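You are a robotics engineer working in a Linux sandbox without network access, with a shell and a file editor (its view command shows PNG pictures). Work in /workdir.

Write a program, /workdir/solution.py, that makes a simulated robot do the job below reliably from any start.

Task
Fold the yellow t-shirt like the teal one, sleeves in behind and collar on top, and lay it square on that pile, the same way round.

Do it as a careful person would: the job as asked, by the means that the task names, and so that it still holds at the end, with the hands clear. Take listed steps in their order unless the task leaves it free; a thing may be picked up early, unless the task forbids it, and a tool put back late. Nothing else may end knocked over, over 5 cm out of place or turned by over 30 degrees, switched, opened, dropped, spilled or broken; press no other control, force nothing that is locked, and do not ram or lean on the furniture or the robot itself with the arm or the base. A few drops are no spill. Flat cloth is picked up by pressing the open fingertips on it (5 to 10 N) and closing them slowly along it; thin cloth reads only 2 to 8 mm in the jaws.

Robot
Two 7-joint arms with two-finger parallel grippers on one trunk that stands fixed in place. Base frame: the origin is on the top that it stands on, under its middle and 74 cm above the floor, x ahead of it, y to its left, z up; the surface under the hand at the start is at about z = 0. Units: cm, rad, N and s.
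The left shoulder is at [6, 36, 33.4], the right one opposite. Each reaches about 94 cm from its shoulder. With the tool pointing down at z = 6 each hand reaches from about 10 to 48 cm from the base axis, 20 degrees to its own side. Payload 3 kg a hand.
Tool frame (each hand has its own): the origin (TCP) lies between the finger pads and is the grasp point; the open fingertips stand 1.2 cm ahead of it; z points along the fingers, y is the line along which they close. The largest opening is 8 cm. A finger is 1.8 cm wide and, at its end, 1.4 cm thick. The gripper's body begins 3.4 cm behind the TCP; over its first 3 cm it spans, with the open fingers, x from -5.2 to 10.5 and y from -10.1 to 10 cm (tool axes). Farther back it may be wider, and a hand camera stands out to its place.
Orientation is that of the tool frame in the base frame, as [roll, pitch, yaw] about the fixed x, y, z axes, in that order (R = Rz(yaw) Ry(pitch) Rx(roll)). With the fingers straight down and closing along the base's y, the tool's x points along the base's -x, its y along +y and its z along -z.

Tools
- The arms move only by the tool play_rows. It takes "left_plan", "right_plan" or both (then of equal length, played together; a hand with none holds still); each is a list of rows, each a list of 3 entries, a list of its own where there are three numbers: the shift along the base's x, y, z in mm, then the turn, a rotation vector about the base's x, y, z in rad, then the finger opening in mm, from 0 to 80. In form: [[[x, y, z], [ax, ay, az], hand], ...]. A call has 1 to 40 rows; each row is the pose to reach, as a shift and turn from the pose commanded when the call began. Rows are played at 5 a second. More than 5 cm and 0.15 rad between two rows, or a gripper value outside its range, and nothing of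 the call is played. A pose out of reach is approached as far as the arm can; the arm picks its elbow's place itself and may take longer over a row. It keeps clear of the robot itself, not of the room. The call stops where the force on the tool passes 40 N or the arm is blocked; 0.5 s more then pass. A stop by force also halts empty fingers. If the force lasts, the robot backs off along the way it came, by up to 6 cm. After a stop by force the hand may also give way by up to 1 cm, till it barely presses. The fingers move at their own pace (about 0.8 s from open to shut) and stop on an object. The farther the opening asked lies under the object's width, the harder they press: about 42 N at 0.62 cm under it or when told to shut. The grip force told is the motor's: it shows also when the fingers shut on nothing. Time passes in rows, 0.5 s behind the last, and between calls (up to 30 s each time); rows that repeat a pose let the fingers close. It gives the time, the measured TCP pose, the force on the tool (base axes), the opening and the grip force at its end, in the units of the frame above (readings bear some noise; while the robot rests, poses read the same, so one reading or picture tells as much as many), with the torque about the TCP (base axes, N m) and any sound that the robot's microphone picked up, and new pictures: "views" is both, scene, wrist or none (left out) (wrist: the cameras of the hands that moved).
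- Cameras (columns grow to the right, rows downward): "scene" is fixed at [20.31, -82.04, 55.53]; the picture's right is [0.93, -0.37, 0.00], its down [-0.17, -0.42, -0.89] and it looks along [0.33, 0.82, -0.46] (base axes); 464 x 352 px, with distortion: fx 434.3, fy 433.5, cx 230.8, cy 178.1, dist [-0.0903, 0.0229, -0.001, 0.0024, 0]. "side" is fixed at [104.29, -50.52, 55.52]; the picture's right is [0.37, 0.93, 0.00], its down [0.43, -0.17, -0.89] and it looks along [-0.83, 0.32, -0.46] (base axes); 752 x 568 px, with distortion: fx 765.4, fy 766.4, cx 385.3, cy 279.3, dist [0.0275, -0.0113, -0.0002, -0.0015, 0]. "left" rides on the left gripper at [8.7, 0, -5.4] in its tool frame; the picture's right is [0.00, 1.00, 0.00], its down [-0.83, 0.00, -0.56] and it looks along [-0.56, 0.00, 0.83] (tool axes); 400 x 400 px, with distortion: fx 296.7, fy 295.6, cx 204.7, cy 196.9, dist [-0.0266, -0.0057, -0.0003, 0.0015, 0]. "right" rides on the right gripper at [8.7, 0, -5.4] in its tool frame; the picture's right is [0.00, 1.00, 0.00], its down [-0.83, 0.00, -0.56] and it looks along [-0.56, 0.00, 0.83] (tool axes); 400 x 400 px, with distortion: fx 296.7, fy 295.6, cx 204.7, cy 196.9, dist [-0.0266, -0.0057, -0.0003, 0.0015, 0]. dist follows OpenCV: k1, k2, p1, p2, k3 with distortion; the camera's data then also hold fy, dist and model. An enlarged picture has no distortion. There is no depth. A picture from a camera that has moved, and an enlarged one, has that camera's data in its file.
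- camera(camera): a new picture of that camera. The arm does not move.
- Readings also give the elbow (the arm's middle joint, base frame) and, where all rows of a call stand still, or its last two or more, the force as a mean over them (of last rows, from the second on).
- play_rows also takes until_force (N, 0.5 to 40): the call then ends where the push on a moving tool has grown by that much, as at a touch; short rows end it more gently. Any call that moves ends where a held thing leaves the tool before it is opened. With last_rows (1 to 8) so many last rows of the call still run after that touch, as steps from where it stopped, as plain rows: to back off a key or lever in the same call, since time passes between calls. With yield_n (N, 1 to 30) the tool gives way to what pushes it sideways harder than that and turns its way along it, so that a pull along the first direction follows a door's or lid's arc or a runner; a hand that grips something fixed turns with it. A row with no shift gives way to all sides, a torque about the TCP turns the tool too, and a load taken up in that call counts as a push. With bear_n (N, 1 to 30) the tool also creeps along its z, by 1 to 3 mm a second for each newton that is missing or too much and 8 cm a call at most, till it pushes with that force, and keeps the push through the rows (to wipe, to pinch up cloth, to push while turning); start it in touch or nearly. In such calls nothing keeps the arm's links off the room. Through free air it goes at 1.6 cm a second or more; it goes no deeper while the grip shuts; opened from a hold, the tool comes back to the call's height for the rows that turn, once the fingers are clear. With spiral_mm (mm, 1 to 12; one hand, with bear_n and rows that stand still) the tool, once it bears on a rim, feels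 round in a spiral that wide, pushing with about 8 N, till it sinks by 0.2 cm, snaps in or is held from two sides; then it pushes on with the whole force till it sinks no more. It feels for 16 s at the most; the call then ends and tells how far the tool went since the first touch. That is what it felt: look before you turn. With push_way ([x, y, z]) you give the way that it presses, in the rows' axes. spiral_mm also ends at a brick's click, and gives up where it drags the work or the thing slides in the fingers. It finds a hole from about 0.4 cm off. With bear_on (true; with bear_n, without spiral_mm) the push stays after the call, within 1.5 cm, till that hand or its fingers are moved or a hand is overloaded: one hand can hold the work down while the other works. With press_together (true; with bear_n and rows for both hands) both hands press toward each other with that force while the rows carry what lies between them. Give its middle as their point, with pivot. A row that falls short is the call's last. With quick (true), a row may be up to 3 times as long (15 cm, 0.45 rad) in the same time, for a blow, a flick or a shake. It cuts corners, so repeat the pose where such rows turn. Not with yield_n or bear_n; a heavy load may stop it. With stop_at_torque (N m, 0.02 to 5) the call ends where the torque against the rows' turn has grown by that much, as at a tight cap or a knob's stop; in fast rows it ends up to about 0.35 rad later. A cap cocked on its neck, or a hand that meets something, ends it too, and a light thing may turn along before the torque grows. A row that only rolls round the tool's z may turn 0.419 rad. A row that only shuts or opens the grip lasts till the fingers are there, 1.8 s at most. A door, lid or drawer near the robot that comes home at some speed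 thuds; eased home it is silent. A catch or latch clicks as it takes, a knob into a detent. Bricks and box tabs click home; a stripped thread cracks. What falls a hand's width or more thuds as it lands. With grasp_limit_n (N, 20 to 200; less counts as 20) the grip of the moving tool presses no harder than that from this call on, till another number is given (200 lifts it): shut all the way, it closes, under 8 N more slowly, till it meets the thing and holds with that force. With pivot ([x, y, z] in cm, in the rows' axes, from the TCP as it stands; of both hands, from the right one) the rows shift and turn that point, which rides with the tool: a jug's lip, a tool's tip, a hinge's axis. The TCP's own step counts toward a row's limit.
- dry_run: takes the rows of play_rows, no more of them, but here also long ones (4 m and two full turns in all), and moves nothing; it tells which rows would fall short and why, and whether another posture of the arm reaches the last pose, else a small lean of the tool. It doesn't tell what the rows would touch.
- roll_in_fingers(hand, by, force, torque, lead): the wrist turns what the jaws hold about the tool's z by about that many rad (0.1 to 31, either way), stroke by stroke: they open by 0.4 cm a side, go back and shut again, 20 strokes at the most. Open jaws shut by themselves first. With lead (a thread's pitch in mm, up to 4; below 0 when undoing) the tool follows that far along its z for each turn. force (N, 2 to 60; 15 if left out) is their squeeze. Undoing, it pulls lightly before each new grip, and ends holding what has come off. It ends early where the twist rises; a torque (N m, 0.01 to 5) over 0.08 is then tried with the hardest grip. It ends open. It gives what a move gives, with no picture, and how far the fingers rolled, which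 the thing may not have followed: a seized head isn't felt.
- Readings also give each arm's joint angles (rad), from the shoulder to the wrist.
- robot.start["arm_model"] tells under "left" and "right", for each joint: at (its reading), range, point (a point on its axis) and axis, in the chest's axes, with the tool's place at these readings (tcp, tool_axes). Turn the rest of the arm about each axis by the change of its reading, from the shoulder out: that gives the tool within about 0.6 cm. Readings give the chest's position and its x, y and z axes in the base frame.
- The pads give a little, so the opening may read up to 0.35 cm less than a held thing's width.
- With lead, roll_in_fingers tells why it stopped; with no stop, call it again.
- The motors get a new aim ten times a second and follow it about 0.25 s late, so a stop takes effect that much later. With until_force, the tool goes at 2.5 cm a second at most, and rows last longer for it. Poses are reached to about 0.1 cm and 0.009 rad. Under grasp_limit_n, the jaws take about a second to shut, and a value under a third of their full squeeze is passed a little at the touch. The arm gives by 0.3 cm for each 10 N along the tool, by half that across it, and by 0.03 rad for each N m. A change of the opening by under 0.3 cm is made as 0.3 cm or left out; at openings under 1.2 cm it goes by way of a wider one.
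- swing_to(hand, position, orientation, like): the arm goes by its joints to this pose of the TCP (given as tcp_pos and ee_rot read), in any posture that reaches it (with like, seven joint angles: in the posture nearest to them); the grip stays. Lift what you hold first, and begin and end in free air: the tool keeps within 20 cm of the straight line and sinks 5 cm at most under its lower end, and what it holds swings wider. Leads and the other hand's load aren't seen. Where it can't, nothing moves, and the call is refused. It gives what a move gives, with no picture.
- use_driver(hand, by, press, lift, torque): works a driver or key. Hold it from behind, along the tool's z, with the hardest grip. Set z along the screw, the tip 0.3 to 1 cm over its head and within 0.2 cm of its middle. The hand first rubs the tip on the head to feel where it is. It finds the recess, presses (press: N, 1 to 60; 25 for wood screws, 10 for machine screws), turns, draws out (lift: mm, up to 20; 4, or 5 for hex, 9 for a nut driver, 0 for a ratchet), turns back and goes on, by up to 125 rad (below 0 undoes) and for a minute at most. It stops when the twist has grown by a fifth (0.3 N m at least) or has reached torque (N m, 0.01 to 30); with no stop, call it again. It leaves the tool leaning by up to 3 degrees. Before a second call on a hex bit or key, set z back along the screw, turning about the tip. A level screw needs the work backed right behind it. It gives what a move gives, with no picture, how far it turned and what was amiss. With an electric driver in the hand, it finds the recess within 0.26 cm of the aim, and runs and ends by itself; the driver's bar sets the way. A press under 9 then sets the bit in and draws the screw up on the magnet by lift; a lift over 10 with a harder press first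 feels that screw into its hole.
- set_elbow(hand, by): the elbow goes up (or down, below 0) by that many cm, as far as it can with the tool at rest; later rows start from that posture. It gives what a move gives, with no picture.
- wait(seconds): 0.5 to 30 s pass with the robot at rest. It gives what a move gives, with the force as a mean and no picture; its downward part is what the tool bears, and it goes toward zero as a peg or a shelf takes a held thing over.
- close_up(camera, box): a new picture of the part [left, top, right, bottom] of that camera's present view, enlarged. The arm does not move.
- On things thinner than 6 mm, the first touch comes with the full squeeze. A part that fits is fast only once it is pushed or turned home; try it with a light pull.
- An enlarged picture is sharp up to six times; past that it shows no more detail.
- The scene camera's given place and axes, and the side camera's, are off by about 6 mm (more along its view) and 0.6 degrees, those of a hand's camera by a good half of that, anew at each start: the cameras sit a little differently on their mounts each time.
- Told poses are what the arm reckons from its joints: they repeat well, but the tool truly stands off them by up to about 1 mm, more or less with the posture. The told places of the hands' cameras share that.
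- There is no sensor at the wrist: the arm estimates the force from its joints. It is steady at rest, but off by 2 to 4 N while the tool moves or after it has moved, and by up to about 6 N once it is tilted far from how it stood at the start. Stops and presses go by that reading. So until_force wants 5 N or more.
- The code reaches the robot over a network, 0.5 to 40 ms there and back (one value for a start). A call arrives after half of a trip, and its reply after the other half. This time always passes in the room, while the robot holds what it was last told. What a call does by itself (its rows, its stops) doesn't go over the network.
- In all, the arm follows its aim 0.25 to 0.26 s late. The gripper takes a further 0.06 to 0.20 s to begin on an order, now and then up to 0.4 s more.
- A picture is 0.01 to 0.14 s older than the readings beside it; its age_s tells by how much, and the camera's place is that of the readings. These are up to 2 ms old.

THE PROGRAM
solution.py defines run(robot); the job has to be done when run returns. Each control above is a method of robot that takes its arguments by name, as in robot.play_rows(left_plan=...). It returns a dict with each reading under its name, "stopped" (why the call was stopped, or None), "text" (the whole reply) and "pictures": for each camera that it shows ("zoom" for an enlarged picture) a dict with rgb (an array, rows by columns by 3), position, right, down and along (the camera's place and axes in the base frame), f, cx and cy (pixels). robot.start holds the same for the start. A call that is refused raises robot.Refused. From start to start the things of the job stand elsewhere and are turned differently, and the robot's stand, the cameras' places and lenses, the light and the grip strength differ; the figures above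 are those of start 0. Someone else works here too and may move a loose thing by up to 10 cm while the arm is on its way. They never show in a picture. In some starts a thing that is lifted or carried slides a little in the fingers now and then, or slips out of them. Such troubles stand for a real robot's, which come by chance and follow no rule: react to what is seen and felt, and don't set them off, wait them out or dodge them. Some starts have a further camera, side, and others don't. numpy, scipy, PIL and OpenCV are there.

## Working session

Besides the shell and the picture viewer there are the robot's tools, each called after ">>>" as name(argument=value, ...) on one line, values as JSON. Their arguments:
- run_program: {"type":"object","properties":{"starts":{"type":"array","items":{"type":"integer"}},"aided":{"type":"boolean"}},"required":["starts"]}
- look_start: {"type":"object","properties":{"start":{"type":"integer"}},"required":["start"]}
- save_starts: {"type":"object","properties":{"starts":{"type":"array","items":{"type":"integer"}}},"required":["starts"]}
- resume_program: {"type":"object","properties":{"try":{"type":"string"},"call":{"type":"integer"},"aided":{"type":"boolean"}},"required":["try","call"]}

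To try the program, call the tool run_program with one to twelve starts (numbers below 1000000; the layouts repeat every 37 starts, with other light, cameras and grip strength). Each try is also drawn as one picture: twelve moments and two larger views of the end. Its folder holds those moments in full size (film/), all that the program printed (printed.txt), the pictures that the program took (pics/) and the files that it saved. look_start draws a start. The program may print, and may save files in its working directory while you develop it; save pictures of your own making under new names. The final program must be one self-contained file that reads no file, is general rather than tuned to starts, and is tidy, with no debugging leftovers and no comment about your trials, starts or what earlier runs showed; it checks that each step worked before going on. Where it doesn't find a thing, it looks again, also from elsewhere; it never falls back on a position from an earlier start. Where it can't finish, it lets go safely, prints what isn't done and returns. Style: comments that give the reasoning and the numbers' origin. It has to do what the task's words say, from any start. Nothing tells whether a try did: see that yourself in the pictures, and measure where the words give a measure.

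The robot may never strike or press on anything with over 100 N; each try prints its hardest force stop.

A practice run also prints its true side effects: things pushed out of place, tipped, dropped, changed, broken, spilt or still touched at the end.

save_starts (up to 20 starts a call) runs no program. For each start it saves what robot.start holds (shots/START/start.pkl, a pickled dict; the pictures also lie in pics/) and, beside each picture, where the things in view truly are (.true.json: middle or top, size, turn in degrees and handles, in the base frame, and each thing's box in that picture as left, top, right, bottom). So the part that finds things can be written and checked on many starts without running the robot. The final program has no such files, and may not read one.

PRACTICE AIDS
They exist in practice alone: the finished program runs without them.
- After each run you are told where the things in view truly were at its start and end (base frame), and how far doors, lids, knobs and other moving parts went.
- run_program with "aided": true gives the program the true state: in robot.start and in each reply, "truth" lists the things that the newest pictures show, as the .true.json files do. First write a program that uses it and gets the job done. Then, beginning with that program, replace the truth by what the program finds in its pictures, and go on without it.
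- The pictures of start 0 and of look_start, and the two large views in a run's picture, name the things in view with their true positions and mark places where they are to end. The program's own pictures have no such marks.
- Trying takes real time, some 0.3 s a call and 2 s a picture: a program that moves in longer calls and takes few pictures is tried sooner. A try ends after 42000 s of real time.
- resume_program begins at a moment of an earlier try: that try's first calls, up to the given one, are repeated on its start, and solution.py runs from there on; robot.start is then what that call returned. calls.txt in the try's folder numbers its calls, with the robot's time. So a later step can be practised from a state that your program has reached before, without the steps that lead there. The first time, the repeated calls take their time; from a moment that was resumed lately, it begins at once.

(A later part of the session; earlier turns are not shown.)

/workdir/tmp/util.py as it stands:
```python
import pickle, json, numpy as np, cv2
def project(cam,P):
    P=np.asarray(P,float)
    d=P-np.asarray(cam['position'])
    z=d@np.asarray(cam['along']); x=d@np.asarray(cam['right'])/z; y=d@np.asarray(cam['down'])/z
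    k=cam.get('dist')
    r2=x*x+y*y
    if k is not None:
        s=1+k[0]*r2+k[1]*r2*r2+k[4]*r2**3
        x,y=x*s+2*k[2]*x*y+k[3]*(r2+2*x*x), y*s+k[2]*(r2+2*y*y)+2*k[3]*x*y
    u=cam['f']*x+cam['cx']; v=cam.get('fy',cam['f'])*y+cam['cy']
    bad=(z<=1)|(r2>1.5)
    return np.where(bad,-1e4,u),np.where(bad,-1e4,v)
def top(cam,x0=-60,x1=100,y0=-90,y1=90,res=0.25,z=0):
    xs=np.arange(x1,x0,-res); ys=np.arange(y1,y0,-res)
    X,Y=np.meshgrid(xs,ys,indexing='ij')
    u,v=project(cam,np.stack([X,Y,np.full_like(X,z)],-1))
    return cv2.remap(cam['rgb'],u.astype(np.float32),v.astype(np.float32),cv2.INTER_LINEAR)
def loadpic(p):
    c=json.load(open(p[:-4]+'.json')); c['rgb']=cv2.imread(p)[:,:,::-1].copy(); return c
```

```bash
cd /workdir && cat dev/f_moves.py dev/g_job.py dev/x7.py
```

```text
class Setback(Exception):
    pass


class NoWay(Setback):
    pass


def at_speed(stops, speed):
    return [dict(stop, speed=speed) for stop in stops]


def spaced(stop, more):
    return {h: shifted(stop[h], more / 2 * direction((stop[h] - stop[OTHER[h]])[:2])) for h in HANDS}


def carried(hand, a0, b0, a, b):
    t = np.array([0.08, 0.35, 0.7, 1])
    d0, d1 = (SIDE[hand] * (p - q)[:2] for p, q in ((a0, b0), (a[0], b[0])))
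    turn0, turn1 = (np.pi / 2 + wrap(bearing(d) - np.pi / 2) for d in (d0, d1))
    half = SIDE[hand] * min(length(a0 - b0), length(d1)) / 2 * unit(turn0 + t * (turn1 - turn0))
    middle = (np.outer(1 - t, a0 + b0) + np.outer(t, a[0] + b[0]))[:, :2] / 2
    z = np.maximum(a[0, 2] * np.array([0.42, 0.8, 1, 1]), max(a0[2], b0[2]))
    return np.vstack([a0, np.c_[middle + half, z], a]), np.vstack([b0, np.c_[middle - half, z], b])


class Worker:
    def __init__(self, robot):
        self.arms = Arms(robot)
        self.holding = set()
        self.room = None
        self.empty_pinches = 0

    def move(self, *stops, **options):
        if not self.arms.move(*stops, **options):
            raise Setback(self.arms.reading['stopped'] or 'an arm fell short')
        if any(self.arms.width(h) < 0.08 for h in self.holding):
            raise Setback('the cloth slipped out of the fingers')

    def swing(self, goal):
        todo = list(goal)
        for _ in range(2):
            todo = [h for h in todo if not self.arms.swing(h, goal[h])]
        if todo and len(goal) == 2:
            first, second = todo[0], OTHER[todo[0]]
            if any(self.arms.swing(second, p) for p in PARKED[second]):
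                todo = [h for h in (first, second) if not self.arms.swing(h, goal[h])]
        return todo

    def look(self, target):
        for ahead, apart in ((15, 27), (22, 32), (12, 38)):
            if not self.swing({h: camera_pose(np.array([0.5 * target[0] + ahead, 0.6 * target[1] + apart * SIDE[h], 56]), target) for h in HANDS}):
                break
        return [self.arms.picture(h) for h in HANDS]

    def watch(self, hand, target, height):
        offsets = np.vstack([[0, 0], *(r * unit(np.arange(6) * np.pi / 3) for r in (11, 22))])
        eyes = np.array([(*(target + offset), height) for offset in offsets for _ in range(5)])
        poses = np.array([camera_pose(eye, target, middle_yaw(hand, target) + 0.9 * (k % 5 - 2)) for k, eye in enumerate(eyes)])
        spheres, cost = self.room.arm_cost(hand, poses)
        theirs = links(OTHER[hand], self.arms.now(OTHER[hand]))[0]
        seen = np.c_[target + np.vstack([[0, 0], 13 * unit(np.arange(6) * np.pi / 3)]), np.zeros(7)]
        sight = np.linspace(eyes[:, None], seen, 8).transpose(1, 0, 2, 3).reshape(len(eyes), -1, 1, 3)
        cost += worry(gaps(spheres, theirs) - 2) + 0.5 * worry((length(sight - theirs) - RADII).min((1, 2)) / 2)
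        cost += 0.015 * length(eyes[:, :2] - target) + 0.03 * abs(poses[:, 3] - self.arms.now(hand)[3])
        if not any(self.arms.swing(hand, p) for p in poses[np.argsort(cost)[:8]]):
            raise NoWay('no way to a place to look from')
        return [self.arms.picture(hand)]

    def first_clash(self, stops):
        steps, ends = self.arms.steps(stops)
        poses = {h: np.array([step.get(h, self.arms.now(h)) for step in steps]) for h in HANDS}
        meet = gaps(*(links(h, poses[h])[0] for h in HANDS), first=11) < 0
        for hands, bad in [(HANDS, meet)] + [([h], self.room.headroom(poses[h]) < 0) for h in steps[0]]:
            if bad[2:].any():
                LOG('   clash', hands, 'stop', int(np.searchsorted(ends, 2 + bad[2:].argmax())))
                return hands, int(np.searchsorted(ends, 2 + bad[2:].argmax()))
        return None

    def approach(self, plans, opening):
        swings = 0
        for _ in range(70):
            plan = min(plans, key=lambda p: p.cost)
            first = plan.stops[0]
            apart = spaced(first, 2 * max(0, 27 - length((first['left'] - first['right'])[:2])) ** 0.75)
            ready = {h: backed(apart[h], 17) if h in plan.pinching else first[h] for h in HANDS if h not in self.holding}
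            miss = None
            if any(length((self.arms.now(h) - p)[:3]) > 12 or abs((self.arms.now(h) - p)[3]) > 1.1 for h, p in ready.items()):
                swings += 1
                if swings > 6:
                    break
                refused = self.swing(ready)
                miss = refused and (refused, 0)
            stops = [{h: stop[h] for h in plan.moving} for stop in plan.stops]
            hover = {h: backed(p, 9, opening) if h in plan.pinching else p for h, p in stops[0].items()}
            miss = miss or self.first_clash([hover, *stops]) or self.arms.first_miss([hover, *stops])
            if not miss:
                LOG('plan cost', plan.cost, 'extra', plan.extra, 'tries', _, 'swings', swings)
                return plan, hover, stops
            for hand, other_plan in itertools.product(miss[0], plans):
                other_plan.shun(hand, [plan.stops[max(miss[1] - back, 0)][hand] for back in (1, 2)])
        raise NoWay('the arms have no way for the next step')

    def take(self, shape, plans, opening=30, thickness=0.0):
        plan, hover, stops = self.approach(plans, opening)
        if plan.pinching:
            self.move(hover, views='wrist')
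            if not all(shape.still_at(self.arms.reading['pictures'][h], stops[0][h][:2]) for h in plan.pinching):
                raise Setback('the shirt has been moved')
            low = {h: shifted(changed(p, grip=opening), [0, 0, 0.25 + thickness + 0.5 * length(p[4:6])]) for h, p in stops[0].items() if h in plan.pinching}
            shut = {h: changed(p, grip=0) for h, p in low.items()}
            self.move({h: backed(p, 2.5) for h, p in low.items()}, dict(low, speed=6))
            self.arms.move(low, low, shut, shut, bear_n=7, push_way=[0, 0, -1])
            self.holding |= set(plan.pinching)
            self.empty_pinches = self.empty_pinches + 1 if any(self.arms.width(h) < 0.1 for h in low) else 0
            if self.empty_pinches:
                raise Setback('a pinch caught nothing')
        return stops[1:], plan.note

    def release(self, hands, opening=32):
        self.holding -= set(hands)
        if hands:
            opened = {h: changed(self.arms.now(h), grip=opening) for h in hands}
            self.arms.move(opened, {h: backed(p, 4) for h, p in opened.items()}, {h: backed(p, 12, 80) for h, p in opened.items()})

    def carry_and_lay(self, stops, feel=0.0):
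        if feel:
            self.move(*stops[:4])
            self.arms.move(dict(spaced(stops[4], feel), speed=2.5), until_force=6)
            lacking = length((stops[4]['left'] - stops[4]['right'])[:2]) + feel - length((self.arms.now('left') - self.arms.now('right'))[:2])
            LOG('stretch lacking', lacking)
            stops = [spaced(stop, -max(lacking, 0)) for stop in stops]
            LOG.shot(self.arms, 'HANG', 'scene')
        else:
            self.move(*stops[:3], stops[4])
            LOG.shot(self.arms, 'HANG', 'scene')
        self.move(*at_speed(stops[5:7], 22), *at_speed(stops[7:], 11))
        let_go = [self.arms.now(h)[:2] for h in HANDS]
        self.release(HANDS)
        return let_go


class Job(Worker):
    def __init__(self, robot):
        super().__init__(robot)
        self.stage, self.centre, self.heading, self.berth = 'open', None, 0.0, None
        self.known_sites, self.let_go = {}, []
        self.shakes = self.side_lays = 0

    def sites(self, kind, hand):
        if kind not in self.known_sites:
            self.known_sites[kind] = find_sites(self.room, LAYS[kind], dict(cone=10, wide=18, side=40)[kind])
            LOG('sites', kind, {h: [round(float(s.total), 1) for s in v[:3]] for h, v in self.known_sites[kind].items()})
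        return self.known_sites[kind][hand]

    def survey(self):
        self.swing({h: camera_pose(np.array([33, 24 * SIDE[h], 72]), [40, 24 * SIDE[h]]) for h in HANDS})
        pics = [self.arms.picture(h) for h in HANDS]
        LOG.truth(LOG.last, 'SURVEY')
        pile = min((find_pile([pic], (35, 28 * SIDE[h])) for h, pic in zip(HANDS, pics)), key=lambda f: f[0])[1]
        self.room = Room(*find_table(pics), pile)
        LOG('room', self.room.edges, pile.origin, round(np.degrees(pile.angle)))
        shape = max((Shape(pics, (35, y), self.cloth_height) for y in (-20, 25)), key=lambda s: s.area)
        self.centre = shape.points.mean(0)
        return shape

    def cloth_height(self, xy):
        return self.room.height(xy) + dict(strip=1.0, packet=1.5, placed=1.2).get(self.stage, 0.5)

    def see_shirt(self):
        for _ in range(2):
            shape = Shape(self.look(self.centre), self.centre, self.cloth_height)
            LOG.truth(LOG.last, 'LOOK ' + self.stage)
            if shape.area < 100:
                return self.survey()
            before, self.centre = self.centre, shape.points.mean(0)
            if length(self.centre - before) < 15:
                break
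        LOG('area', round(shape.area), 'red', len(shape.red))
        return shape

    def inset(self, usual):
        return usual + 0.5 * min(self.empty_pinches, 3)

    def carry_plan(self, hand, grips, tracks, cost, note, **options):
        a, b = carried(hand, *grips, *map(self.room.over_pile, tracks))
        cost += 0.3 * worry(self.room.off_robot(swept(a[1:5], b[1:5])).min()) + 0.003 * length(a[4] - a[1])
        return Plan(self.room, facing(hand, a, b), [h for h in HANDS if h not in self.holding], cost, note, **options)

    def shake_out(self, shape, spot, heading, by_hem=False):
        plans = []
        for holder in self.holding or HANDS:
            sleeve_hand = OTHER[holder] if by_hem else holder
            later = sum(min([site.total for site in self.sites(kind, sleeve_hand)] + [20]) for kind in ('wide', 'side'))
            for site in self.sites('cone', holder)[:6]:
                high, low = site.frame(site.lay.a[:2])
                middle = [middle_yaw(holder, xy) for xy in (spot, high)]
                h0, h1 = middle + wrap(np.array([heading, site.frame.angle + np.pi]) - middle)
                track = [(*spot, h0), (*(spot + 0.15 * (high - spot))[:2], max(24, spot[2]), h0), (*(spot + high)[:2] / 2, 50, (h0 + h1) / 2),
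                         (*high[:2], 55, h1), (*low, h1)]
                plans.append(Plan(self.room, {holder: track}, {holder} - self.holding, site.cost + 0.5 * later, (site.frame, sleeve_hand),
                                  (0,) if self.holding else TWISTS[:5] + (np.pi,)))
        stops, (frame, sleeve_hand) = self.take(shape, plans, 28, 0.1)
        self.stage, self.centre, self.let_go = 'open', frame([0, 15]), []
        self.shakes, self.side_lays = self.shakes + 1, 0
        self.move(*stops)

        holder, = self.holding
        held = self.arms.now(holder)[:3]
        shape = Shape(self.watch(OTHER[holder], frame([0, 6]), 40), frame([0, 6]), self.cloth_height)
        LOG.truth(LOG.last, 'WATCH cone')
        points = shape.grid.xy[shape.depth > self.inset(1.0)]
        points = points[(length(points - frame([0, 4])) < 20) & (self.room.footing(points) > 1)]
        if not len(points):
            raise Setback('the trailing tip is out of reach')
        grips = {holder: held, OTHER[holder]: self.room.spot(points[length(points - held[:2]).argmax()])}
        plans = [self.carry_plan(sleeve_hand, (grips[sleeve_hand], grips[OTHER[sleeve_hand]]), map(site.frame, (site.lay.a, site.lay.b)), site.cost, site)
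                 for site in self.sites('wide', sleeve_hand)]
        stops, site = self.take(shape, plans)
        LOG('WIDE', site.frame.origin, round(np.degrees(site.frame.angle)), 'sleeve hand', sleeve_hand, 'laycost', site.lay.cost)
        self.centre = site.frame([0, -15])
        self.let_go = self.carry_and_lay(stops, feel=2.0)

    def side_grips(self, shape, top, corners):
        folded = shape.inside(top([13, -6.5])) < 0
        x = FOLD - 1.3 * folded
        shoulder = top([x, np.clip(shape.extent(top, 1, [x], 1)[0], -4, -1) - self.inset(1.4)])
        expected = top([FOLD if folded else 16.3, -43])
        clean = [c for c in corners if c.flaw < 0.8 and length(c.apex - expected) < 6 and not folded]
        if clean:
            across, along = sorted(clean[0].edges, key=lambda edge: edge @ top.axes[0])
            hem_x = HEM_X
            hem = clean[0].apex + (16.3 - hem_x) * across + self.inset(1.4) * along
            span = length(hem - shoulder) + STRETCH
        else:
            near = [tip for tip in self.let_go if length(tip - expected) < 15] + [expected]
            hem = shape.tip(near[0], top.axes[0] - top.axes[1], 7, self.room, self.inset(1.15))
            hem_x, span = FOLD if folded else HEM_CORNER[0], 38.3
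        if hem is None or min(self.room.footing(shoulder), self.room.footing(hem)) < 0.7:
            return None
        points = [SHOULDER, (hem_x, SHOULDER[1] - np.sqrt(span ** 2 - (hem_x - FOLD) ** 2))]
        LOG('  side', top.sign, 'clean', bool(clean), 'folded', folded, 'chord', length(hem - shoulder), 'seen', top.local(shoulder), top.local(hem))
        return (self.room.spot(shoulder), self.room.spot(hem)), points, 0 if clean else 2 if folded else 1

    def lay_on_side(self, shape, tops, corners):
        options = []
        for flaw, top in tops:
            found = self.side_grips(shape, top, corners)
            if not found:
                continue
            grips, points, rough = found
            face_up = self.face_up(shape, top)
            for hand in HANDS:
                if direction(grips[0] - grips[1])[1] * SIDE[hand] < -0.75:
                    continue
                for site in self.sites('side', hand):
                    flips = site.frame.sign != top.sign
                    further = 1 if face_up != flips else 2 if not flips or rough == 2 else 0.7 * rough
                    cost = site.cost + 0.8 * further + 1.2 * rough + 2 * flaw
                    options.append((cost - site.cost + site.total, hand, grips, points, cost, (site, rough, flips and rough < 2)))
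        plans = [self.carry_plan(hand, grips, map(note[0].frame, side_tracks(note[0].lay.drag, points)), cost, note, twist_cost=0.4)
                 for _, hand, grips, points, cost, note in sorted(options, key=lambda o: o[0])[:36]]
        if not plans:
            raise NoWay('no shoulder and hem to take')
        stops, (site, rough, flap_on_top) = self.take(shape, plans)
        self.berth, self.centre, self.stage = site.frame, site.frame([-3, -20]), 'side' if flap_on_top else 'open'
        self.side_lays += 1
        LOG('SIDE berth', site.frame([0, -21.5]), round(np.degrees(site.frame.angle)), site.frame.sign, 'drag', site.lay.drag, 'rough', rough, 'flap on top', flap_on_top)
        self.let_go = self.carry_and_lay(stops, feel=0.8 if rough else 0)

    def face_up(self, shape, top):
        contrast = neckline_contrast(shape, top)
        LOG('  face', contrast, len(shape.red))
        return contrast > 0.025 or len(shape.red) > 25

    def open_out(self, shape):
        tops = find_tops(shape)
        corners = [c for c in shape.corners() if all(length(c.apex - top(CUFF)) > 11 for _, top in tops)]
        LOG('tops', [(round(f, 2), t.sign) for f, t in tops], 'corners', [(round(float(c.flaw), 2), c.apex.round(1).tolist()) for c in corners[:4]])
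        if tops and self.side_lays < 6:
            try:
                return self.lay_on_side(shape, tops, corners)
            except NoWay as why:
                LOG('NoWay', why)
        lobes = shape.lobes()
        if not self.shakes:
            lobes = sorted((lobe for lobe in lobes[1:] if lobe[0] > 0.8 * lobes[1][0]), key=lambda lobe: length(lobe[1] - lobes[0][1])) + lobes
        grips = [(c.apex + self.inset(1.3) * sum(c.edges), bearing(sum(c.edges)), True) for c in corners if c.flaw < 0.8 and shape.area > 550]
        grips += [(top(CUFF), bearing(top([0, -25]) - top(CUFF)), False) for flaw, top in tops if flaw < 0.37]
        grips += [(spot + self.inset(0) * unit(heading), heading, False) for _, spot, heading in lobes]
        for spot, heading, by_hem in [grip for grip in grips if self.room.footing(grip[0]) > 1.2][:4]:
            try:
                LOG('CONE', spot, 'by hem', by_hem)
                return self.shake_out(shape, self.room.spot(spot), heading, by_hem)
            except NoWay:
                if self.holding:
                    raise
        raise Setback('no part of the shirt is in reach')

    def both_ways(self, a, b):
        return [Plan(self.room, facing(hand, a, b), twist_cost=0.3) for hand in HANDS]

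    def fold_far_side(self, shape):
        far = [top for flaw, top in find_tops(shape) if top.sign != self.berth.sign and flaw < 0.45]
        if not far or self.face_up(shape, far[0]):
            return False
        flaw, frame = fit(shape, FLAT_SIDE, far[0])
        near = -shape.extent(frame, 0, np.arange(-39, -5, 3), -1)
        bottom = shape.extent(frame, 1, np.arange(-6, 14, 3), -1)
        cuff = shape.tip(far[0](CUFF), frame.axes[0] + 0.15 * frame.axes[1], 3.5, self.room, self.inset(1.15))
        hem = shape.tip(frame(HEM_CORNER), frame.axes[0] - frame.axes[1], 6, self.room, self.inset(1.15))
        worst = max(flaw / 0.45, abs(near - FOLD).max() / 1.5, abs(bottom + 43).max() / 2)
        LOG('half-laid flaw', flaw, 'worst', worst, 'near', near.round(1), 'bottom', bottom.round(1), 'far', shape.extent(frame, 0, np.arange(-39, -20, 3), 1).round(1))
        if cuff is None or hem is None or worst > 1 + 0.25 * max(self.side_lays - 1, 0):
            return False
        tracks = []
        for spot, edge, end_z in ((cuff, near[-4:].mean(), 3.5), (hem, near[:4].mean(), 3.0)):
            (x, y), z = frame.local(spot), self.room.spot(spot)[2]
            fold = FOLD + 0.4 + 0.7 * (FOLD - edge)
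            tracks.append(frame(arc((x, y), (2 * fold - x - 0.5 * (z - 1.5), y), z, end_z)))
        stops, _ = self.take(shape, self.both_ways(*tracks), 28)
        self.stage, self.centre, self.heading = 'strip', frame([0, -21]), frame.angle
        self.move(*at_speed(stops, 14))
        self.release(HANDS)
        return True

    def box(self, shape):
        middle, _, degrees = cv2.minAreaRect(shape.outline.astype(np.float32))
        return Frame(middle, min(np.radians(degrees + 90 * np.arange(4)), key=lambda a: abs(wrap(a - self.heading))))

    def fold_in_half(self, shape):
        frame = self.box(shape)
        ys = np.arange(-17, 16, 3.0)
        slope, shift = np.polyfit(ys, (shape.extent(frame, 0, ys, 1) + shape.extent(frame, 0, ys, -1)) / 2, 1)
        frame = Frame(frame([shift, 0]), frame.angle - np.arctan(slope))
        frame = Frame(frame([0, shape.extent(frame, 1, [0], 1)[0] + 1.3]), frame.angle)
        flaw, collar = fit(shape, COLLAR, frame)
        ys = np.arange(-39, -5, 3)
        edges = np.array([way * shape.extent(frame, 0, ys, way) for way in (1, -1)])
        xs = np.array([1, -1]) * (edges[:, 0].mean() - self.inset(1.6)) + (edges[0, 0] - edges[1, 0]) / 2
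        bottom = shape.extent(frame, 1, xs, -1)
        LOG('strip collar', flaw, frame.local(collar.origin), wrap(collar.angle - frame.angle), 'edges', edges.round(1), 'bottom', bottom)
        if flaw > 0.4 or abs(frame.local(collar.origin)[0]) > 2 or abs(edges - FOLD).max() > 2.5 or abs(bottom + 43).max() > 4:
            return False
        tracks = []
        for x, y in zip(xs, bottom + self.inset(1.6)):
            tracks.append(frame(arc((x, y), (x, min(-2 * 22.9 - y, -2.5 - self.inset(1.6))), 1.5, 4.2)))
        stops, _ = self.take(shape, self.both_ways(*tracks), 34, 0.3)
        self.stage, self.centre, self.heading = 'packet', frame([0, -11]), frame.angle
        self.move(*at_speed(stops, 16))
        self.release(HANDS)
        return True

    def transfer(self, shape):
        flaw, frame = fit(shape, PILE_OUTLINE, self.box(shape))
        local = frame.local(shape.outline)
        size = np.ptp(local, axis=0)
        LOG('packet flaw', flaw, 'size', size, 'min', local.min(0), 'widths',
            (shape.extent(frame, 0, range(-9, 9, 3), 1) - shape.extent(frame, 0, range(-9, 9, 3), -1)).round(1))
        if abs(size - 2 * PILE_HALF[::-1]).max() > 4.5:
            return False
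        hand = pile_hand(self.room)
        self.swing({OTHER[hand]: PARKED[OTHER[hand]][0]})
        flaw, pile = find_pile(self.watch(hand, self.room.pile.origin, 46), self.room.pile.origin)
        LOG.truth(LOG.last, 'WATCH pile')
        LOG('pile', flaw, pile and (pile.origin.round(1), round(np.degrees(pile.angle), 1)))
        pile = self.room.pile = pile if flaw < 0.5 else self.room.pile
        opening, inset, drag, last_z = TRANSFER
        grip = shape.extent(frame, 1, [0], -1)[0] + self.inset(inset)
        hang = local[:, 1].max() - grip
        stops, note = self.take(shape, transfer_plans(self.room, frame, grip, hang, drag, last_z), opening, 1.0)
        LOG('TRANSFER', note, TRANSFER)
        self.stage, self.centre = 'placed', pile.origin
        self.move(*at_speed(stops[:2], 16), *at_speed(stops[2:5], 20))
        LOG.shot(self.arms, 'HANG', 'scene', hand)
        self.move(*at_speed(stops[5:6], 15), *at_speed(stops[6:], 11))
        LOG.shot(self.arms, 'DOWN', hand)
        self.release([hand], opening)
        shape = Shape(self.watch(hand, pile.origin, 46), pile.origin, PILE_TOP + 1.2)
        LOG.truth(LOG.last, 'WATCH END')
        local = pile.local(shape.outline)
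        LOG('placed', local.min(0), local.max(0), 'fit', [(round(f, 2), pile.local(t.origin).round(1).tolist(), round(float(wrap(t.angle - pile.angle)), 2)) for f, t in find_folded(shape)[:2]])
        return True

    def recover(self):
        self.holding = {h for h in self.holding if self.arms.width(h) > 0.08}
        high = [h for h in self.holding if self.arms.now(h)[2] > 12]
        keeper = max(high, key=lambda h: self.room.free(self.arms.now(h)[:2]), default=None)
        self.release([h for h in HANDS if h != keeper and self.arms.grip[h] < 50])
        if keeper:
            now = self.arms.now(keeper)
            self.shake_out(None, now[:3], now[3])

    def run(self):
        shape = self.survey()
        steps = dict(side=self.fold_far_side, strip=self.fold_in_half, packet=self.transfer)
        setbacks = 0
        while self.arms.reading['time_s'] < TIME[self.stage != 'open'] and setbacks < 8:
            try:
                if shape is None:
                    self.recover()
                elif self.stage == 'open' or not steps[self.stage](shape):
                    self.stage = 'open'
                    self.open_out(shape)
                if self.stage == 'placed':
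                    return
                shape = self.see_shirt()
            except Setback as why:
                LOG('SETBACK', why)
                setbacks, shape = setbacks + 1, None
        self.release(list(self.holding))


def run(robot):
    global HEM_X, STRETCH, TRANSFER, TIME
    k = STARTS.index(START) if START in STARTS else START
    HEM_X = (FOLD, FOLD, 15.0)[k % 3]
    STRETCH = (0.6, 1.2)[k // 3 % 2]
    TRANSFER = ((40, 1.3, 3, 2.8), (40, 1.3, 7, 2.8), (34, 1.0, 3, 2.4), (46, 1.5, 5, 3.2))[k % 4]
    TIME = (290, 370)
    LOG('variant', HEM_X, STRETCH, TRANSFER)
    try:
        Job(robot).run()
    except Exception:
        import traceback
        LOG('FAILED', traceback.format_exc()[-900:])


STARTS = [0, 3, 4, 9, 11, 21, 30, 12, 15, 1, 5, 8]
```

```bash
cd /workdir && ls runs | tail -30 && ls runs/016_start3 runs/016_start3/pics | head -80 && tail -40 runs/016_start3/log.txt | cut -c1-260
```

```text
012_start4
012_start5
012_start7
012_start9
013_start0
014_start4
015_start0
015_start1
015_start10
015_start13
015_start16
015_start2
015_start23
015_start3
015_start34
015_start5
015_start6
015_start8
016_start0
016_start1
016_start11
016_start12
016_start15
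016_start21
016_start3
016_start30
016_start4
016_start5
016_start8
016_start9
runs/016_start3:
calls.txt
film
film.png
log.txt
pics
printed.txt
solution.py

runs/016_start3/pics:
000_left.json
000_left.png
000_right.json
000_right.png
000_scene.json
000_scene.png
000_side.json
000_side.png
004_left.json
004_left.png
005_right.json
005_right.png
010_right.json
010_right.png
018_left.json
018_left.png
022_left.json
022_left.png
022_right.json
022_right.png
029_scene.json
029_scene.png
035_left.json
035_left.png
036_right.json
036_right.png
041_left.json
041_left.png
041_right.json
041_right.png
048_scene.json
048_scene.png
054_left.json
054_left.png
055_right.json
055_right.png
060_left.json
060_left.png
060_right.json
060_right.png
069_left.json
069_left.png
070_right.json
070_right.png
076_left.json
076_left.png
076_right.json
076_right.png
085_left.json
085_left.png
086_right.json
086_right.png
089_right.json
089_right.png
092_right.json
092_right.png
097_scene.json
097_scene.png
098_right.json
098_right.png
100_right.json
100_right.png
103_right.json
103_right.png
m42 t=141.5 real=2446 rows=3 l:[16.0, 3.0, 10.2, 0.3, 0.2, 0.1] F[-1.3, 0.8, 2.2] w3.42 e14 r:[35.4, 8.9, 10.2, 3.4, -0.2, -0.1] F[0.6, -0.1, -0.5] w3.35 e1  
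   still 0.0 0.0
   still 0.0 0.0
m43 t=143.1 real=2461 rows=5 l:[18.3, 3.6, 2.2, 0.3, 0.2, 0.1] F[-0.1, -1.3, 2.8] w3.42 e11 r:[33.2, 8.2, 2.2, 3.4, -0.2, -0.1] F[-0.7, -1.1, 0.2] w3.35 e1  
m44 t=145.6 real=2534 rows=4 l:[18.2, 3.6, 1.8, 0.3, 0.2, 0.1] F[-0.9, 0.4, 6.0] w0.41 e11 r:[33.2, 8.3, 1.7, 3.4, -0.2, -0.1] F[-1.4, -1.6, 7.5] w0.43 e1 {'bear_n': 7, 'push_way': [0, 0, -1]} 
m45 t=149.7 real=2682 rows=18 l:[29.4, -32.6, 4.1, 0.3, -0.0, -0.0] F[-0.1, 1.0, 1.2] w0.41 e10 r:[44.5, -28.2, 3.9, 3.4, -0.5, -0.1] F[0.3, -0.6, 1.1] w0.42 e3  
m46 t=152.2 real=2733 rows=4 l:[29.5, -32.6, 16.1, 0.3, -0.0, -0.0] F[-1.2, -0.1, 1.5] w8.0 e8 r:[50.6, -27.0, 14.2, 3.4, -0.5, -0.1] F[-0.4, -0.5, 0.9] w7.99 e2  
m47 t=157.2 real=2745 rows=swing l:[32.9, 4.1, 50.5, -1.5, -0.0, 0.0] F[-0.7, -2.1, 0.8] w8.0 e0  
m48 t=160.6 real=2752 rows=swing r:[33.2, -34.6, 48.3, 1.4, -0.0, -0.3] F[-0.4, 0.5, 0.2] w7.99 e4  
LOOK packet PICS 086
LOOK packet TRUTH [[35.4, -34.5, 0.6], [42.2, -32.0, 1.1], [31.1, -25.2, 1.8], [36.4, -20.1, 1.2]] neck [38.4, -33.0, 0.2] open 0.28 top 3.7 corners [[45.5, -30.5, 2.2], [40.4, -11.3, 1.8], [22.2, -17.2, 2.2], [29.5, -36.1, 2.5]]
area 399 red 0
packet flaw 0.62 size [19.95, 21.4] min [-9.67, -10.92] widths [19.8, 19.9, 19.6, 19.4, 18.9, 18.7]
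m49 t=163.3 real=2760 rows=swing l:[36.6, 45.5, 42.0, -0.5, 0.0, 0.0] F[-0.1, -0.4, 0.1] w8.0 e0  
m50 t=164.7 real=2763 rows=swing r:[36.1, -48.0, 36.6, 1.2, -0.2, -0.6] F[0.2, 0.7, -0.2] w7.99 e6  
WATCH pile PICS 089
WATCH pile TRUTH [[35.4, -34.5, 0.6], [42.2, -32.0, 1.1], [31.1, -25.2, 1.8], [36.4, -20.1, 1.2]] neck [38.4, -33.0, 0.2] open 0.28 top 3.7 corners [[45.5, -30.5, 2.2], [40.4, -11.3, 1.8], [22.2, -17.2, 2.2], [29.5, -36.1, 2.5]]
WATCH pile TEAL [33.9, -52.0, 3.1] -48.0
pile 0.11 (array([ 34.2, -51.6]), np.float64(42.3))
m51 t=167.7 real=2771 rows=swing r:[31.6, -14.6, 18.5, 0.3, 0.0, -0.0] F[-0.7, 0.6, 0.3] w7.99 e0  
plan cost 0.29 extra 0.06 tries 0 swings 1
m52 t=168.7 real=2774 rows=2 r:[31.7, -14.6, 10.6, 0.3, -0.0, -0.0] F[0.7, -0.9, 0.1] w3.99 e0  
   still 0.0 0.0
m53 t=170.2 real=2795 rows=5 r:[31.7, -14.6, 2.7, 0.3, -0.0, 0.0] F[-2.8, 0.0, 2.2] w3.99 e0  
m54 t=172.9 real=2904 rows=4 r:[31.7, -14.6, 2.2, 0.3, 0.0, 0.0] F[-1.3, -2.1, 5.7] w0.28 e0 {'bear_n': 7, 'push_way': [0, 0, -1]} 
TRANSFER (np.float64(-1.1503565351719245), [0]) (40, 1.3, 7, 2.8)
m55 t=177.6 real=3041 rows=21 r:[49.3, -37.9, 29.2, -0.8, 0.0, -0.0] F[-1.3, -1.1, 0.3] w0.26 e1  
HANG PICS 098
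HANG TRUTH [[48.8, -33.3, 3.9], [51.7, -44.9, 5.8], [45.6, -36.9, 15.7], [50.1, -40.7, 18.4]] neck [46.1, -41.7, 7.0] open 0.12 top 28.9 corners [[57.2, -41.1, 24.8], [51.2, -30.3, 24.8], [41.4, -37.2, 9.3], [49.2, -45.9, 7.1]]
HANG TEAL [33.9, -52.0, 3.1] -48.0
m56 t=181.5 real=3150 rows=17 r:[27.0, -58.1, 7.0, -0.8, -0.0, 0.0] F[0.2, 0.8, -0.2] w0.28 e1  
DOWN PICS 100
DOWN TRUTH [[36.0, -37.2, 0.7], [46.9, -50.3, 4.2], [35.6, -47.5, 5.2], [36.9, -53.3, 6.0]] neck [42.9, -46.1, 4.3] open 0.29 top 8.9 corners [[48.8, -50.0, 4.9], [35.3, -37.0, 1.6], [22.0, -50.0, 4.8], [34.2, -63.7, 6.1]]
DOWN TEAL [33.9, -52.0, 3.1] -48.0
m57 t=183.6 real=3189 rows=4 r:[27.0, -58.1, 19.0, -0.8, -0.0, 0.0] F[-0.5, -1.4, -0.9] w7.97 e9  
m58 t=185.7 real=3194 rows=swing r:[37.6, -54.0, 36.6, -0.6, -0.5, 0.3] F[-2.0, -0.2, 0.5] w7.97 e0  
WATCH END PICS 103
WATCH END TRUTH [[36.0, -37.3, 0.5], [46.9, -50.3, 4.2], [35.7, -47.5, 5.2], [37.0, -53.2, 6.1]] neck [42.9, -46.1, 4.3] open 0.29 top 8.8 corners [[34.3, -63.7, 6.1], [48.9, -50.0, 4.9], [34.4, -37.1, 2.1], [22.0, -50.0, 4.9]]
WATCH END TEAL [33.9, -52.0, 3.1] -48.0
placed [-9.94, -10.19] [11.14, 12.28] fit [(0.68, [0.6, 1.6], -0.07), (0.69, [0.7, 1.0], 3.02)]
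```

```bash
cd /workdir && cat runs/016_start3/calls.txt | cut -c1-200 | tail -60; cat tmp/watch.py; cat tmp/mont.py; cat tmp/mock.py; cat dev/air.py
```

```text
24 79.5 s swing_to
25 81.4 s swing_to
26 81.4 s camera
27 81.4 s camera
28 85.6 s swing_to
29 87.8 s swing_to
30 87.8 s dry_run
31 89.2 s play_rows
32 90.8 s play_rows
33 96.9 s play_rows
34 100.6 s play_rows
35 101.5 s play_rows
36 101.5 s camera
37 106.4 s play_rows
38 108.6 s play_rows
39 110.8 s swing_to
40 112.7 s swing_to
41 112.7 s camera
42 112.7 s camera
43 115.2 s swing_to
44 117.5 s swing_to
45 117.5 s dry_run
46 118.9 s play_rows
47 120.4 s play_rows
48 122.5 s play_rows
49 126.0 s play_rows
50 127.8 s play_rows
51 129.9 s swing_to
52 132.0 s swing_to
53 132.0 s camera
54 132.0 s camera
55 136.1 s swing_to
56 139.0 s swing_to
57 139.0 s dry_run
58 139.0 s dry_run
59 141.5 s play_rows
60 143.1 s play_rows
61 145.6 s play_rows
62 149.7 s play_rows
63 152.2 s play_rows
64 157.2 s swing_to
65 160.6 s swing_to
66 160.6 s camera
67 160.6 s camera
68 163.3 s swing_to
69 164.7 s swing_to
70 164.8 s camera
71 167.7 s swing_to
72 167.8 s dry_run
73 168.7 s play_rows
74 170.2 s play_rows
75 172.9 s play_rows
76 177.6 s play_rows
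77 177.6 s camera
78 177.6 s camera
79 181.5 s play_rows
80 181.5 s camera
81 183.6 s play_rows
82 185.7 s swing_to
83 185.7 s camera
import sys,glob,os,re,ast,numpy as np,cv2
sys.path.insert(0,'/workdir/dev'); sys.path.insert(0,'/workdir/tmp')
from a_core import *
import util
def entries(d,pat):
    out=[];last=None
    for l in open(d+'/log.txt'):
        m=re.match(r'(.*) PICS (\d+)',l)
        if m and re.search(pat,m.group(1)): last=[m.group(1),m.group(2),None]; out.append(last)
        elif m: last=None
        m=re.match(r'(.*) TRUTH (\[\[.*\]\]) neck (\[.*?\])',l)
        if m and last: last[2]=ast.literal_eval(m.group(2))+[ast.literal_eval(m.group(3))]
    keep=[]
    for e in out:
        if keep and e[2] and keep[-1][2] and abs(np.array(e[2])-keep[-1][2]).max()<1.0 and e[0]==keep[-1][0]: continue
        keep.append(e)
    return keep
def view(a,c,half,n,z=0.5):
    res=2*half/n; g=(np.arange(n)*res-half)
    P=np.array(c)+(-g)[:,None,None]*unit(0.)+g[None,:,None]*unit(-np.pi/2)
    u,v=project(a,np.dstack([P,np.full((n,n),z)])); im=cv2.remap(a['rgb'],u,v,cv2.INTER_CUBIC)
    ok=im.sum(-1)>0
    return np.ascontiguousarray(np.clip(im*(170/np.percentile(im[ok],85)),0,255).astype(np.uint8))
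def load(d,num):
    return [util.loadpic(f) for k in (num,'%03d'%(int(num)-1)) for f in glob.glob(f'{d}/pics/{k}_*.png') if 'left' in f or 'right' in f]
if __name__=='__main__':
    pat,cols,n=sys.argv[1],int(sys.argv[2]),int(sys.argv[3]); half=float(os.environ.get('HALF',32))
    ims=[]
    for d in sys.argv[4:]:
        for tag,num,tr in entries(d,pat):
            for a in load(d,num)[:1]:
                z=5.5 if 'END' in tag else 0.5
                g=Grid((35,-5),60,0.5); m=largest(g.sample(a,is_yellow(a['rgb']),z)>0.5); p=g.xy[m]; c=(p.max(0)+p.min(0))/2 if len(p) else np.array((35,0))
                im=view(a,c,half,n,z); cv2.putText(im,d.split('_start')[1]+' '+num+' '+tag.split()[-1],(4,14),0,0.5,(255,255,255))
                for name,q in zip(('H2','H1','S1','S2','N'),tr or []):
                    u,v=int((half-(q[1]-c[1]))*n/2/half),int((half-(q[0]-c[0]))*n/2/half)
                    col=(255,0,255) if q[2]<4 and q[2]>-1 else (0,255,255)
                    cv2.circle(im,(u,v),2,col,-1); cv2.putText(im,name,(u+3,v-3),0,0.35,col)
                ims.append(im)
    ims+=[np.zeros_like(ims[0])]*(-len(ims)%cols)
    cv2.imwrite('/workdir/tmp/a.png',np.vstack([np.hstack(ims[i:i+cols]) for i in range(0,len(ims),cols)])[:,:,::-1])
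import sys,cv2,numpy as np
def mont(files,out,cols=4,h=400):
    ims=[]
    for f in files:
        im=cv2.imread(f)
        if im is None: continue
        s=h/im.shape[0]; im=cv2.resize(im,(int(im.shape[1]*s),h),interpolation=cv2.INTER_AREA if s<1 else cv2.INTER_CUBIC)
        p=f.split('/'); lab=(p[1].split('_',1)[-1].replace('start','s')+' ' if len(p)>2 else '')+p[-1][:-4]
        cv2.putText(im,lab,(4,14),0,0.45,(0,0,0),3); cv2.putText(im,lab,(4,14),0,0.45,(255,255,255),1); ims.append(im)
    rows=[np.hstack(ims[i:i+cols]) for i in range(0,len(ims),cols)]
    W=max(r.shape[1] for r in rows)
    cv2.imwrite(out,np.vstack([np.pad(r,((0,0),(0,W-r.shape[1]),(0,0))) for r in rows]))
if __name__=='__main__': mont(sys.argv[3:],'/workdir/tmp/a.png',int(sys.argv[1]),int(sys.argv[2]))
import sys,os,pickle,time,numpy as np,cv2
from scipy.spatial.transform import Rotation as R
sys.path.insert(0,'/workdir')
L=pickle.load(open('/workdir/tmp/layouts.pkl','rb')); L[25].update(ways=L[26]['ways'],edges=L[26]['edges'])
class Refused(Exception): pass
class Mock:
    Refused=Refused; mock=True
    def __init__(s,n,sol):
        s.sol=sol; d=pickle.load(open(f'/workdir/shots/{n%37}/start.pkl','rb')); s.l=L[n%37]; s.t=0
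        s.e=s.l['edges'].copy()
        if n%37==21: s.e[2]=5
        elif s.l['pile'][1]<0: s.e[1]=120-s.e[3]
        else: s.e[2]=120-s.e[0]
        s.p={h:np.array(d[h+'_tcp_pos']) for h in('left','right')}; s.r={h:R.from_euler('xyz',d[h+'_ee_rot']) for h in s.p}; s.w={h:8.0 for h in s.p}
        s.poly=np.array(s.l['heap']['corners'])[:,:2]; s.start=d
    def pic(s,h):
        M=s.r[h].as_matrix(); c=dict(position=s.p[h]+M@[8.7,0,-5.4],right=M@[0,1,0],down=M@[-.829,0,-.56],along=M@[-.56,0,.829],f=296.7,cx=200,cy=200)
        v,u=np.indices((400,400)); d=c['along']+((u-c['cx'])/c['f'])[...,None]*c['right']+((v-c['cy'])/c['f'])[...,None]*c['down']
        P=(c['position']+d*(-c['position'][2]/np.minimum(d[...,2:],-1e-3)))[...,:2]
        im=np.zeros((400,400,3),np.uint8); im[:]=(120,100,80); im[(P@s.l['ways'].T<s.e).all(-1)]=(90,120,95)
        def fill(poly,z,col):
            Q=(c['position']+d*((z-c['position'][2])/np.minimum(d[...,2:],-1e-3)))[...,:2]
            m=np.zeros((1600,1600),np.uint8); cv2.fillPoly(m,[np.int32(np.round((np.array(poly)+80)*10))],1)
            q=((Q+80)*10).astype(np.float32); im[cv2.remap(m,q[...,0],q[...,1],cv2.INTER_NEAREST)>0]=col
        fill(s.sol.Frame(s.l['pile'],s.l['collar'])(s.sol.PILE_OUTLINE),4,(40,120,125)); fill(s.poly,0.3,(190,160,50))
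        return dict(c,rgb=im)
    def reply(s,cams=()):
        o=dict(time_s=s.t,stopped=None,text='',pictures={h:s.pic(h) for h in cams})
        for h in s.p: o.update({h+'_tcp_pos':s.p[h].round(2).tolist(),h+'_ee_rot':s.r[h].as_euler('xyz').tolist(),h+'_width':s.w[h],h+'_force':[0,0,0],h+'_elbow':[0,0,0]})
        return o
    def dry_run(s,**k):
        assert all(len(v)<=40 for v in k.values()); return dict(text='every row is in reach')
    def camera(s,camera): return s.reply([camera])
    def wait(s,seconds): s.t+=seconds; return s.reply()
    def swing_to(s,hand,position,orientation,like): s.p[hand]=np.array(position); s.r[hand]=R.from_euler('xyz',orientation); s.t+=2; return s.reply()
    def play_rows(s,views=None,**k):
        hs=[h for h in s.p if h+'_plan' in k]
        for h in hs:
            rows=k[h+'_plan']; assert 1<=len(rows)<=40
            last=(np.zeros(3),R.identity())
            for a,b,g in rows:
                a=np.array(a)/10; b=R.from_rotvec(b); assert 0<=g<=80
                assert np.linalg.norm(a-last[0])<=5 and (b*last[1].inv()).magnitude()<=0.15,('row',a-last[0],(b*last[1].inv()).magnitude())
                last=(a,b)
            s.p[h]=s.p[h]+a; s.r[h]=b*s.r[h]; s.w[h]=max(g/10,0.4)
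            if 'bear_n' in k: s.p[h][2]-=0.3
        s.t+=len(rows)*0.2+0.5+(2.5 if 'bear_n' in k else 0)
        return s.reply(hs if views in('wrist','both') else ())
def go(n):
    d=f'/workdir/tmp/mock/x_start{n}'; os.makedirs(d,exist_ok=True); os.chdir(d)
    if os.path.exists('log.txt'): os.remove('log.txt')
    sys.modules.pop('solution',None); import solution
    m=Mock(n,solution); t=time.time(); solution.run(m); print(n,'sim',round(m.t),'cpu',round(time.time()-t,1))
if __name__=='__main__':
    for n in sys.argv[1:]: go(int(n))


# ---- practice only: a virtual shirt, to test the arms' motions without waking the cloth ----
import sys
def _stack():
    fr=sys._getframe(1); names={}
    while fr: names.setdefault(fr.f_code.co_name,fr.f_locals); fr=fr.f_back
    return names
class Virtual:
    poly=None; red=None; n=0; job=None
def _pic(arms,h):
    p=arms.now(h); M=attitude(p).as_matrix(); room=Virtual.job.room
    c=dict(position=p[:3]+M@[8.7,0,-5.4],right=M@[0,1,0],down=M@[-.829,0,-.56],along=M@[-.56,0,.829],f=296.7,cx=200,cy=200)
    v,u=np.indices((400,400)); d=c['along']+((u-c['cx'])/c['f'])[...,None]*c['right']+((v-c['cy'])/c['f'])[...,None]*c['down']
    im=np.zeros((400,400,3),np.uint8); im[:]=(90,120,95)
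    def fill(poly,z,col,where=None):
        Q=(c['position']+d*((z-c['position'][2])/np.minimum(d[...,2:],-1e-3)))[...,:2]
        m=np.zeros((1000,1000),np.uint8); cv2.fillPoly(m,[np.int32(np.round((np.array(poly)+90)*5*8))],1,shift=3)
        q=((Q+90)*5).astype(np.float32); hit=cv2.remap(m,q[...,0],q[...,1],cv2.INTER_NEAREST)>0
        if where: hit&=where(Q)
        im[hit]=col
    fill(room.pile(PILE_OUTLINE),3.8,(40,120,125))
    for poly,col in ((Virtual.poly,(190,160,50)),(Virtual.red,(200,40,30))):
        if poly is not None:
            fill(poly,0.6,col,lambda Q:room.off_pile(Q)>-0.5); fill(poly,4.7,col,lambda Q:room.off_pile(Q)<1)
    return dict(c,rgb=im)
_picture,_release,_width,_survey=Arms.picture,Worker.release,Arms.width,Job.survey
def picture(self,camera):
    if Virtual.poly is None: return _picture(self,camera)
    LOG.last={}; names=_stack()
    if 'shake_out' in names and 'watch' in names:
        Virtual.poly,Virtual.red=names['shake_out']['frame']([(-5,0),(5,2),(4,30),(-4,30)]),None
    return _pic(self,camera)
def release(self,hands,opening=32):
    _release(self,hands,opening); names=_stack(); H=HALF_OUTLINE; V=Virtual
    if 'recover' in names or V.poly is None: return
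    red=[(-2,-12),(2,-12),(2,-16),(-2,-16)]; V.red=None
    if 'shake_out' in names:
        site=names['shake_out']['site']; f=site.frame; V.n+=1; short=site.lay.a[0,1]+32+(14-0)*0
        short=site.lay.pinches[0,1]+26
        if START%3==0 and V.n==1: V.poly=f([(-16,-30+short),(16,-30+short),(16,-14),(23,1),(-23,1),(-16,-14)])
        else:
            pts=np.r_[H[6:0:-1],H[:10]*[-1,1]]-[4,-27]; pts=np.c_[pts@[0.785,0.62],short-pts@[-0.62,0.785]]
            V.poly=f(np.r_[[(24.5,1),(24.5,-3)],pts[1:],[(-24.5,-1),(-24.5,1)]]); V.up=START%2==0
            if V.up: V.red=f([(3,-10),(7,-10),(7,-6),(3,-6)])
    elif 'lay_on_side' in names:
        F=self.berth; V.poly=F(np.r_[H*[-1,1],[(9.45,-43),(9.45,-2.2)],H[4::-1]]); V.up=V.up!=names['lay_on_side']['flap_on_top']
        if V.up: V.red=F(red)
    elif 'fold_far_side' in names:
        V.poly=names['fold_far_side']['frame'](mirrored(np.r_[H[:5],[(9.45,-2.2),(9.45,-43)]]))
    elif 'fold_in_half' in names:
        f=names['fold_in_half']['frame']; V.poly=Frame(f([0,-11.3]),f.angle)(PILE_OUTLINE)
    elif 'transfer' in names: V.poly=self.room.pile(PILE_OUTLINE)
def survey(self):
    if Virtual.poly is not None: return Shape(self.look(self.centre),self.centre,0.5)
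    shape=_survey(self); Virtual.job=self
    if hasattr(self.arms.robot,'mock'): Virtual.poly=shape.outline; return shape
    c=shape.points.mean(0); h=min(HANDS,key=lambda h:length(c-BASE[h])); room=self.room
    self.swing({OTHER[h]:PARKED[OTHER[h]][0]}); yaw=middle_yaw(h,c)
    self.arms.swing(h,pose(c,20,yaw)); self.arms.move({h:pose(c,6,yaw,grip=80)},{h:pose(c,2.5,yaw,grip=80),'speed':8},{h:pose(c,2.5,yaw)})
    k=np.argmin(room.edges-c@room.ways.T+100*((room.ways@(c-BASE[h]))<0)+100*(room.ways@(room.pile.origin-c)>15)); out=c+room.ways[k]*(room.edges[k]-c@room.ways[k]+20)
    self.arms.move({h:pose(c,30,yaw)},{h:pose(out,30,yaw)},{h:pose(out,30,yaw,grip=80)}); self.arms.reading=self.arms.robot.wait(seconds=1)
    LOG('DROPPED'); Virtual.poly=shape.outline
    return shape
Arms.picture,Worker.release,Job.survey=picture,release,survey
Arms.width=lambda self,h:max(_width(self,h),0.3)
Shape.still_at=lambda *a:True
Log.shot=lambda *a:None
```

```bash
cd /workdir && python tmp/mont.py 3 440 runs/016_start3/pics/086_right.png runs/016_start3/pics/089_right.png runs/016_start3/pics/097_scene.png runs/016_start3/pics/098_right.png runs/016_start3/pics/100_right.png runs/016_start3/pics/103_right.png
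```

```text
(no output)
```

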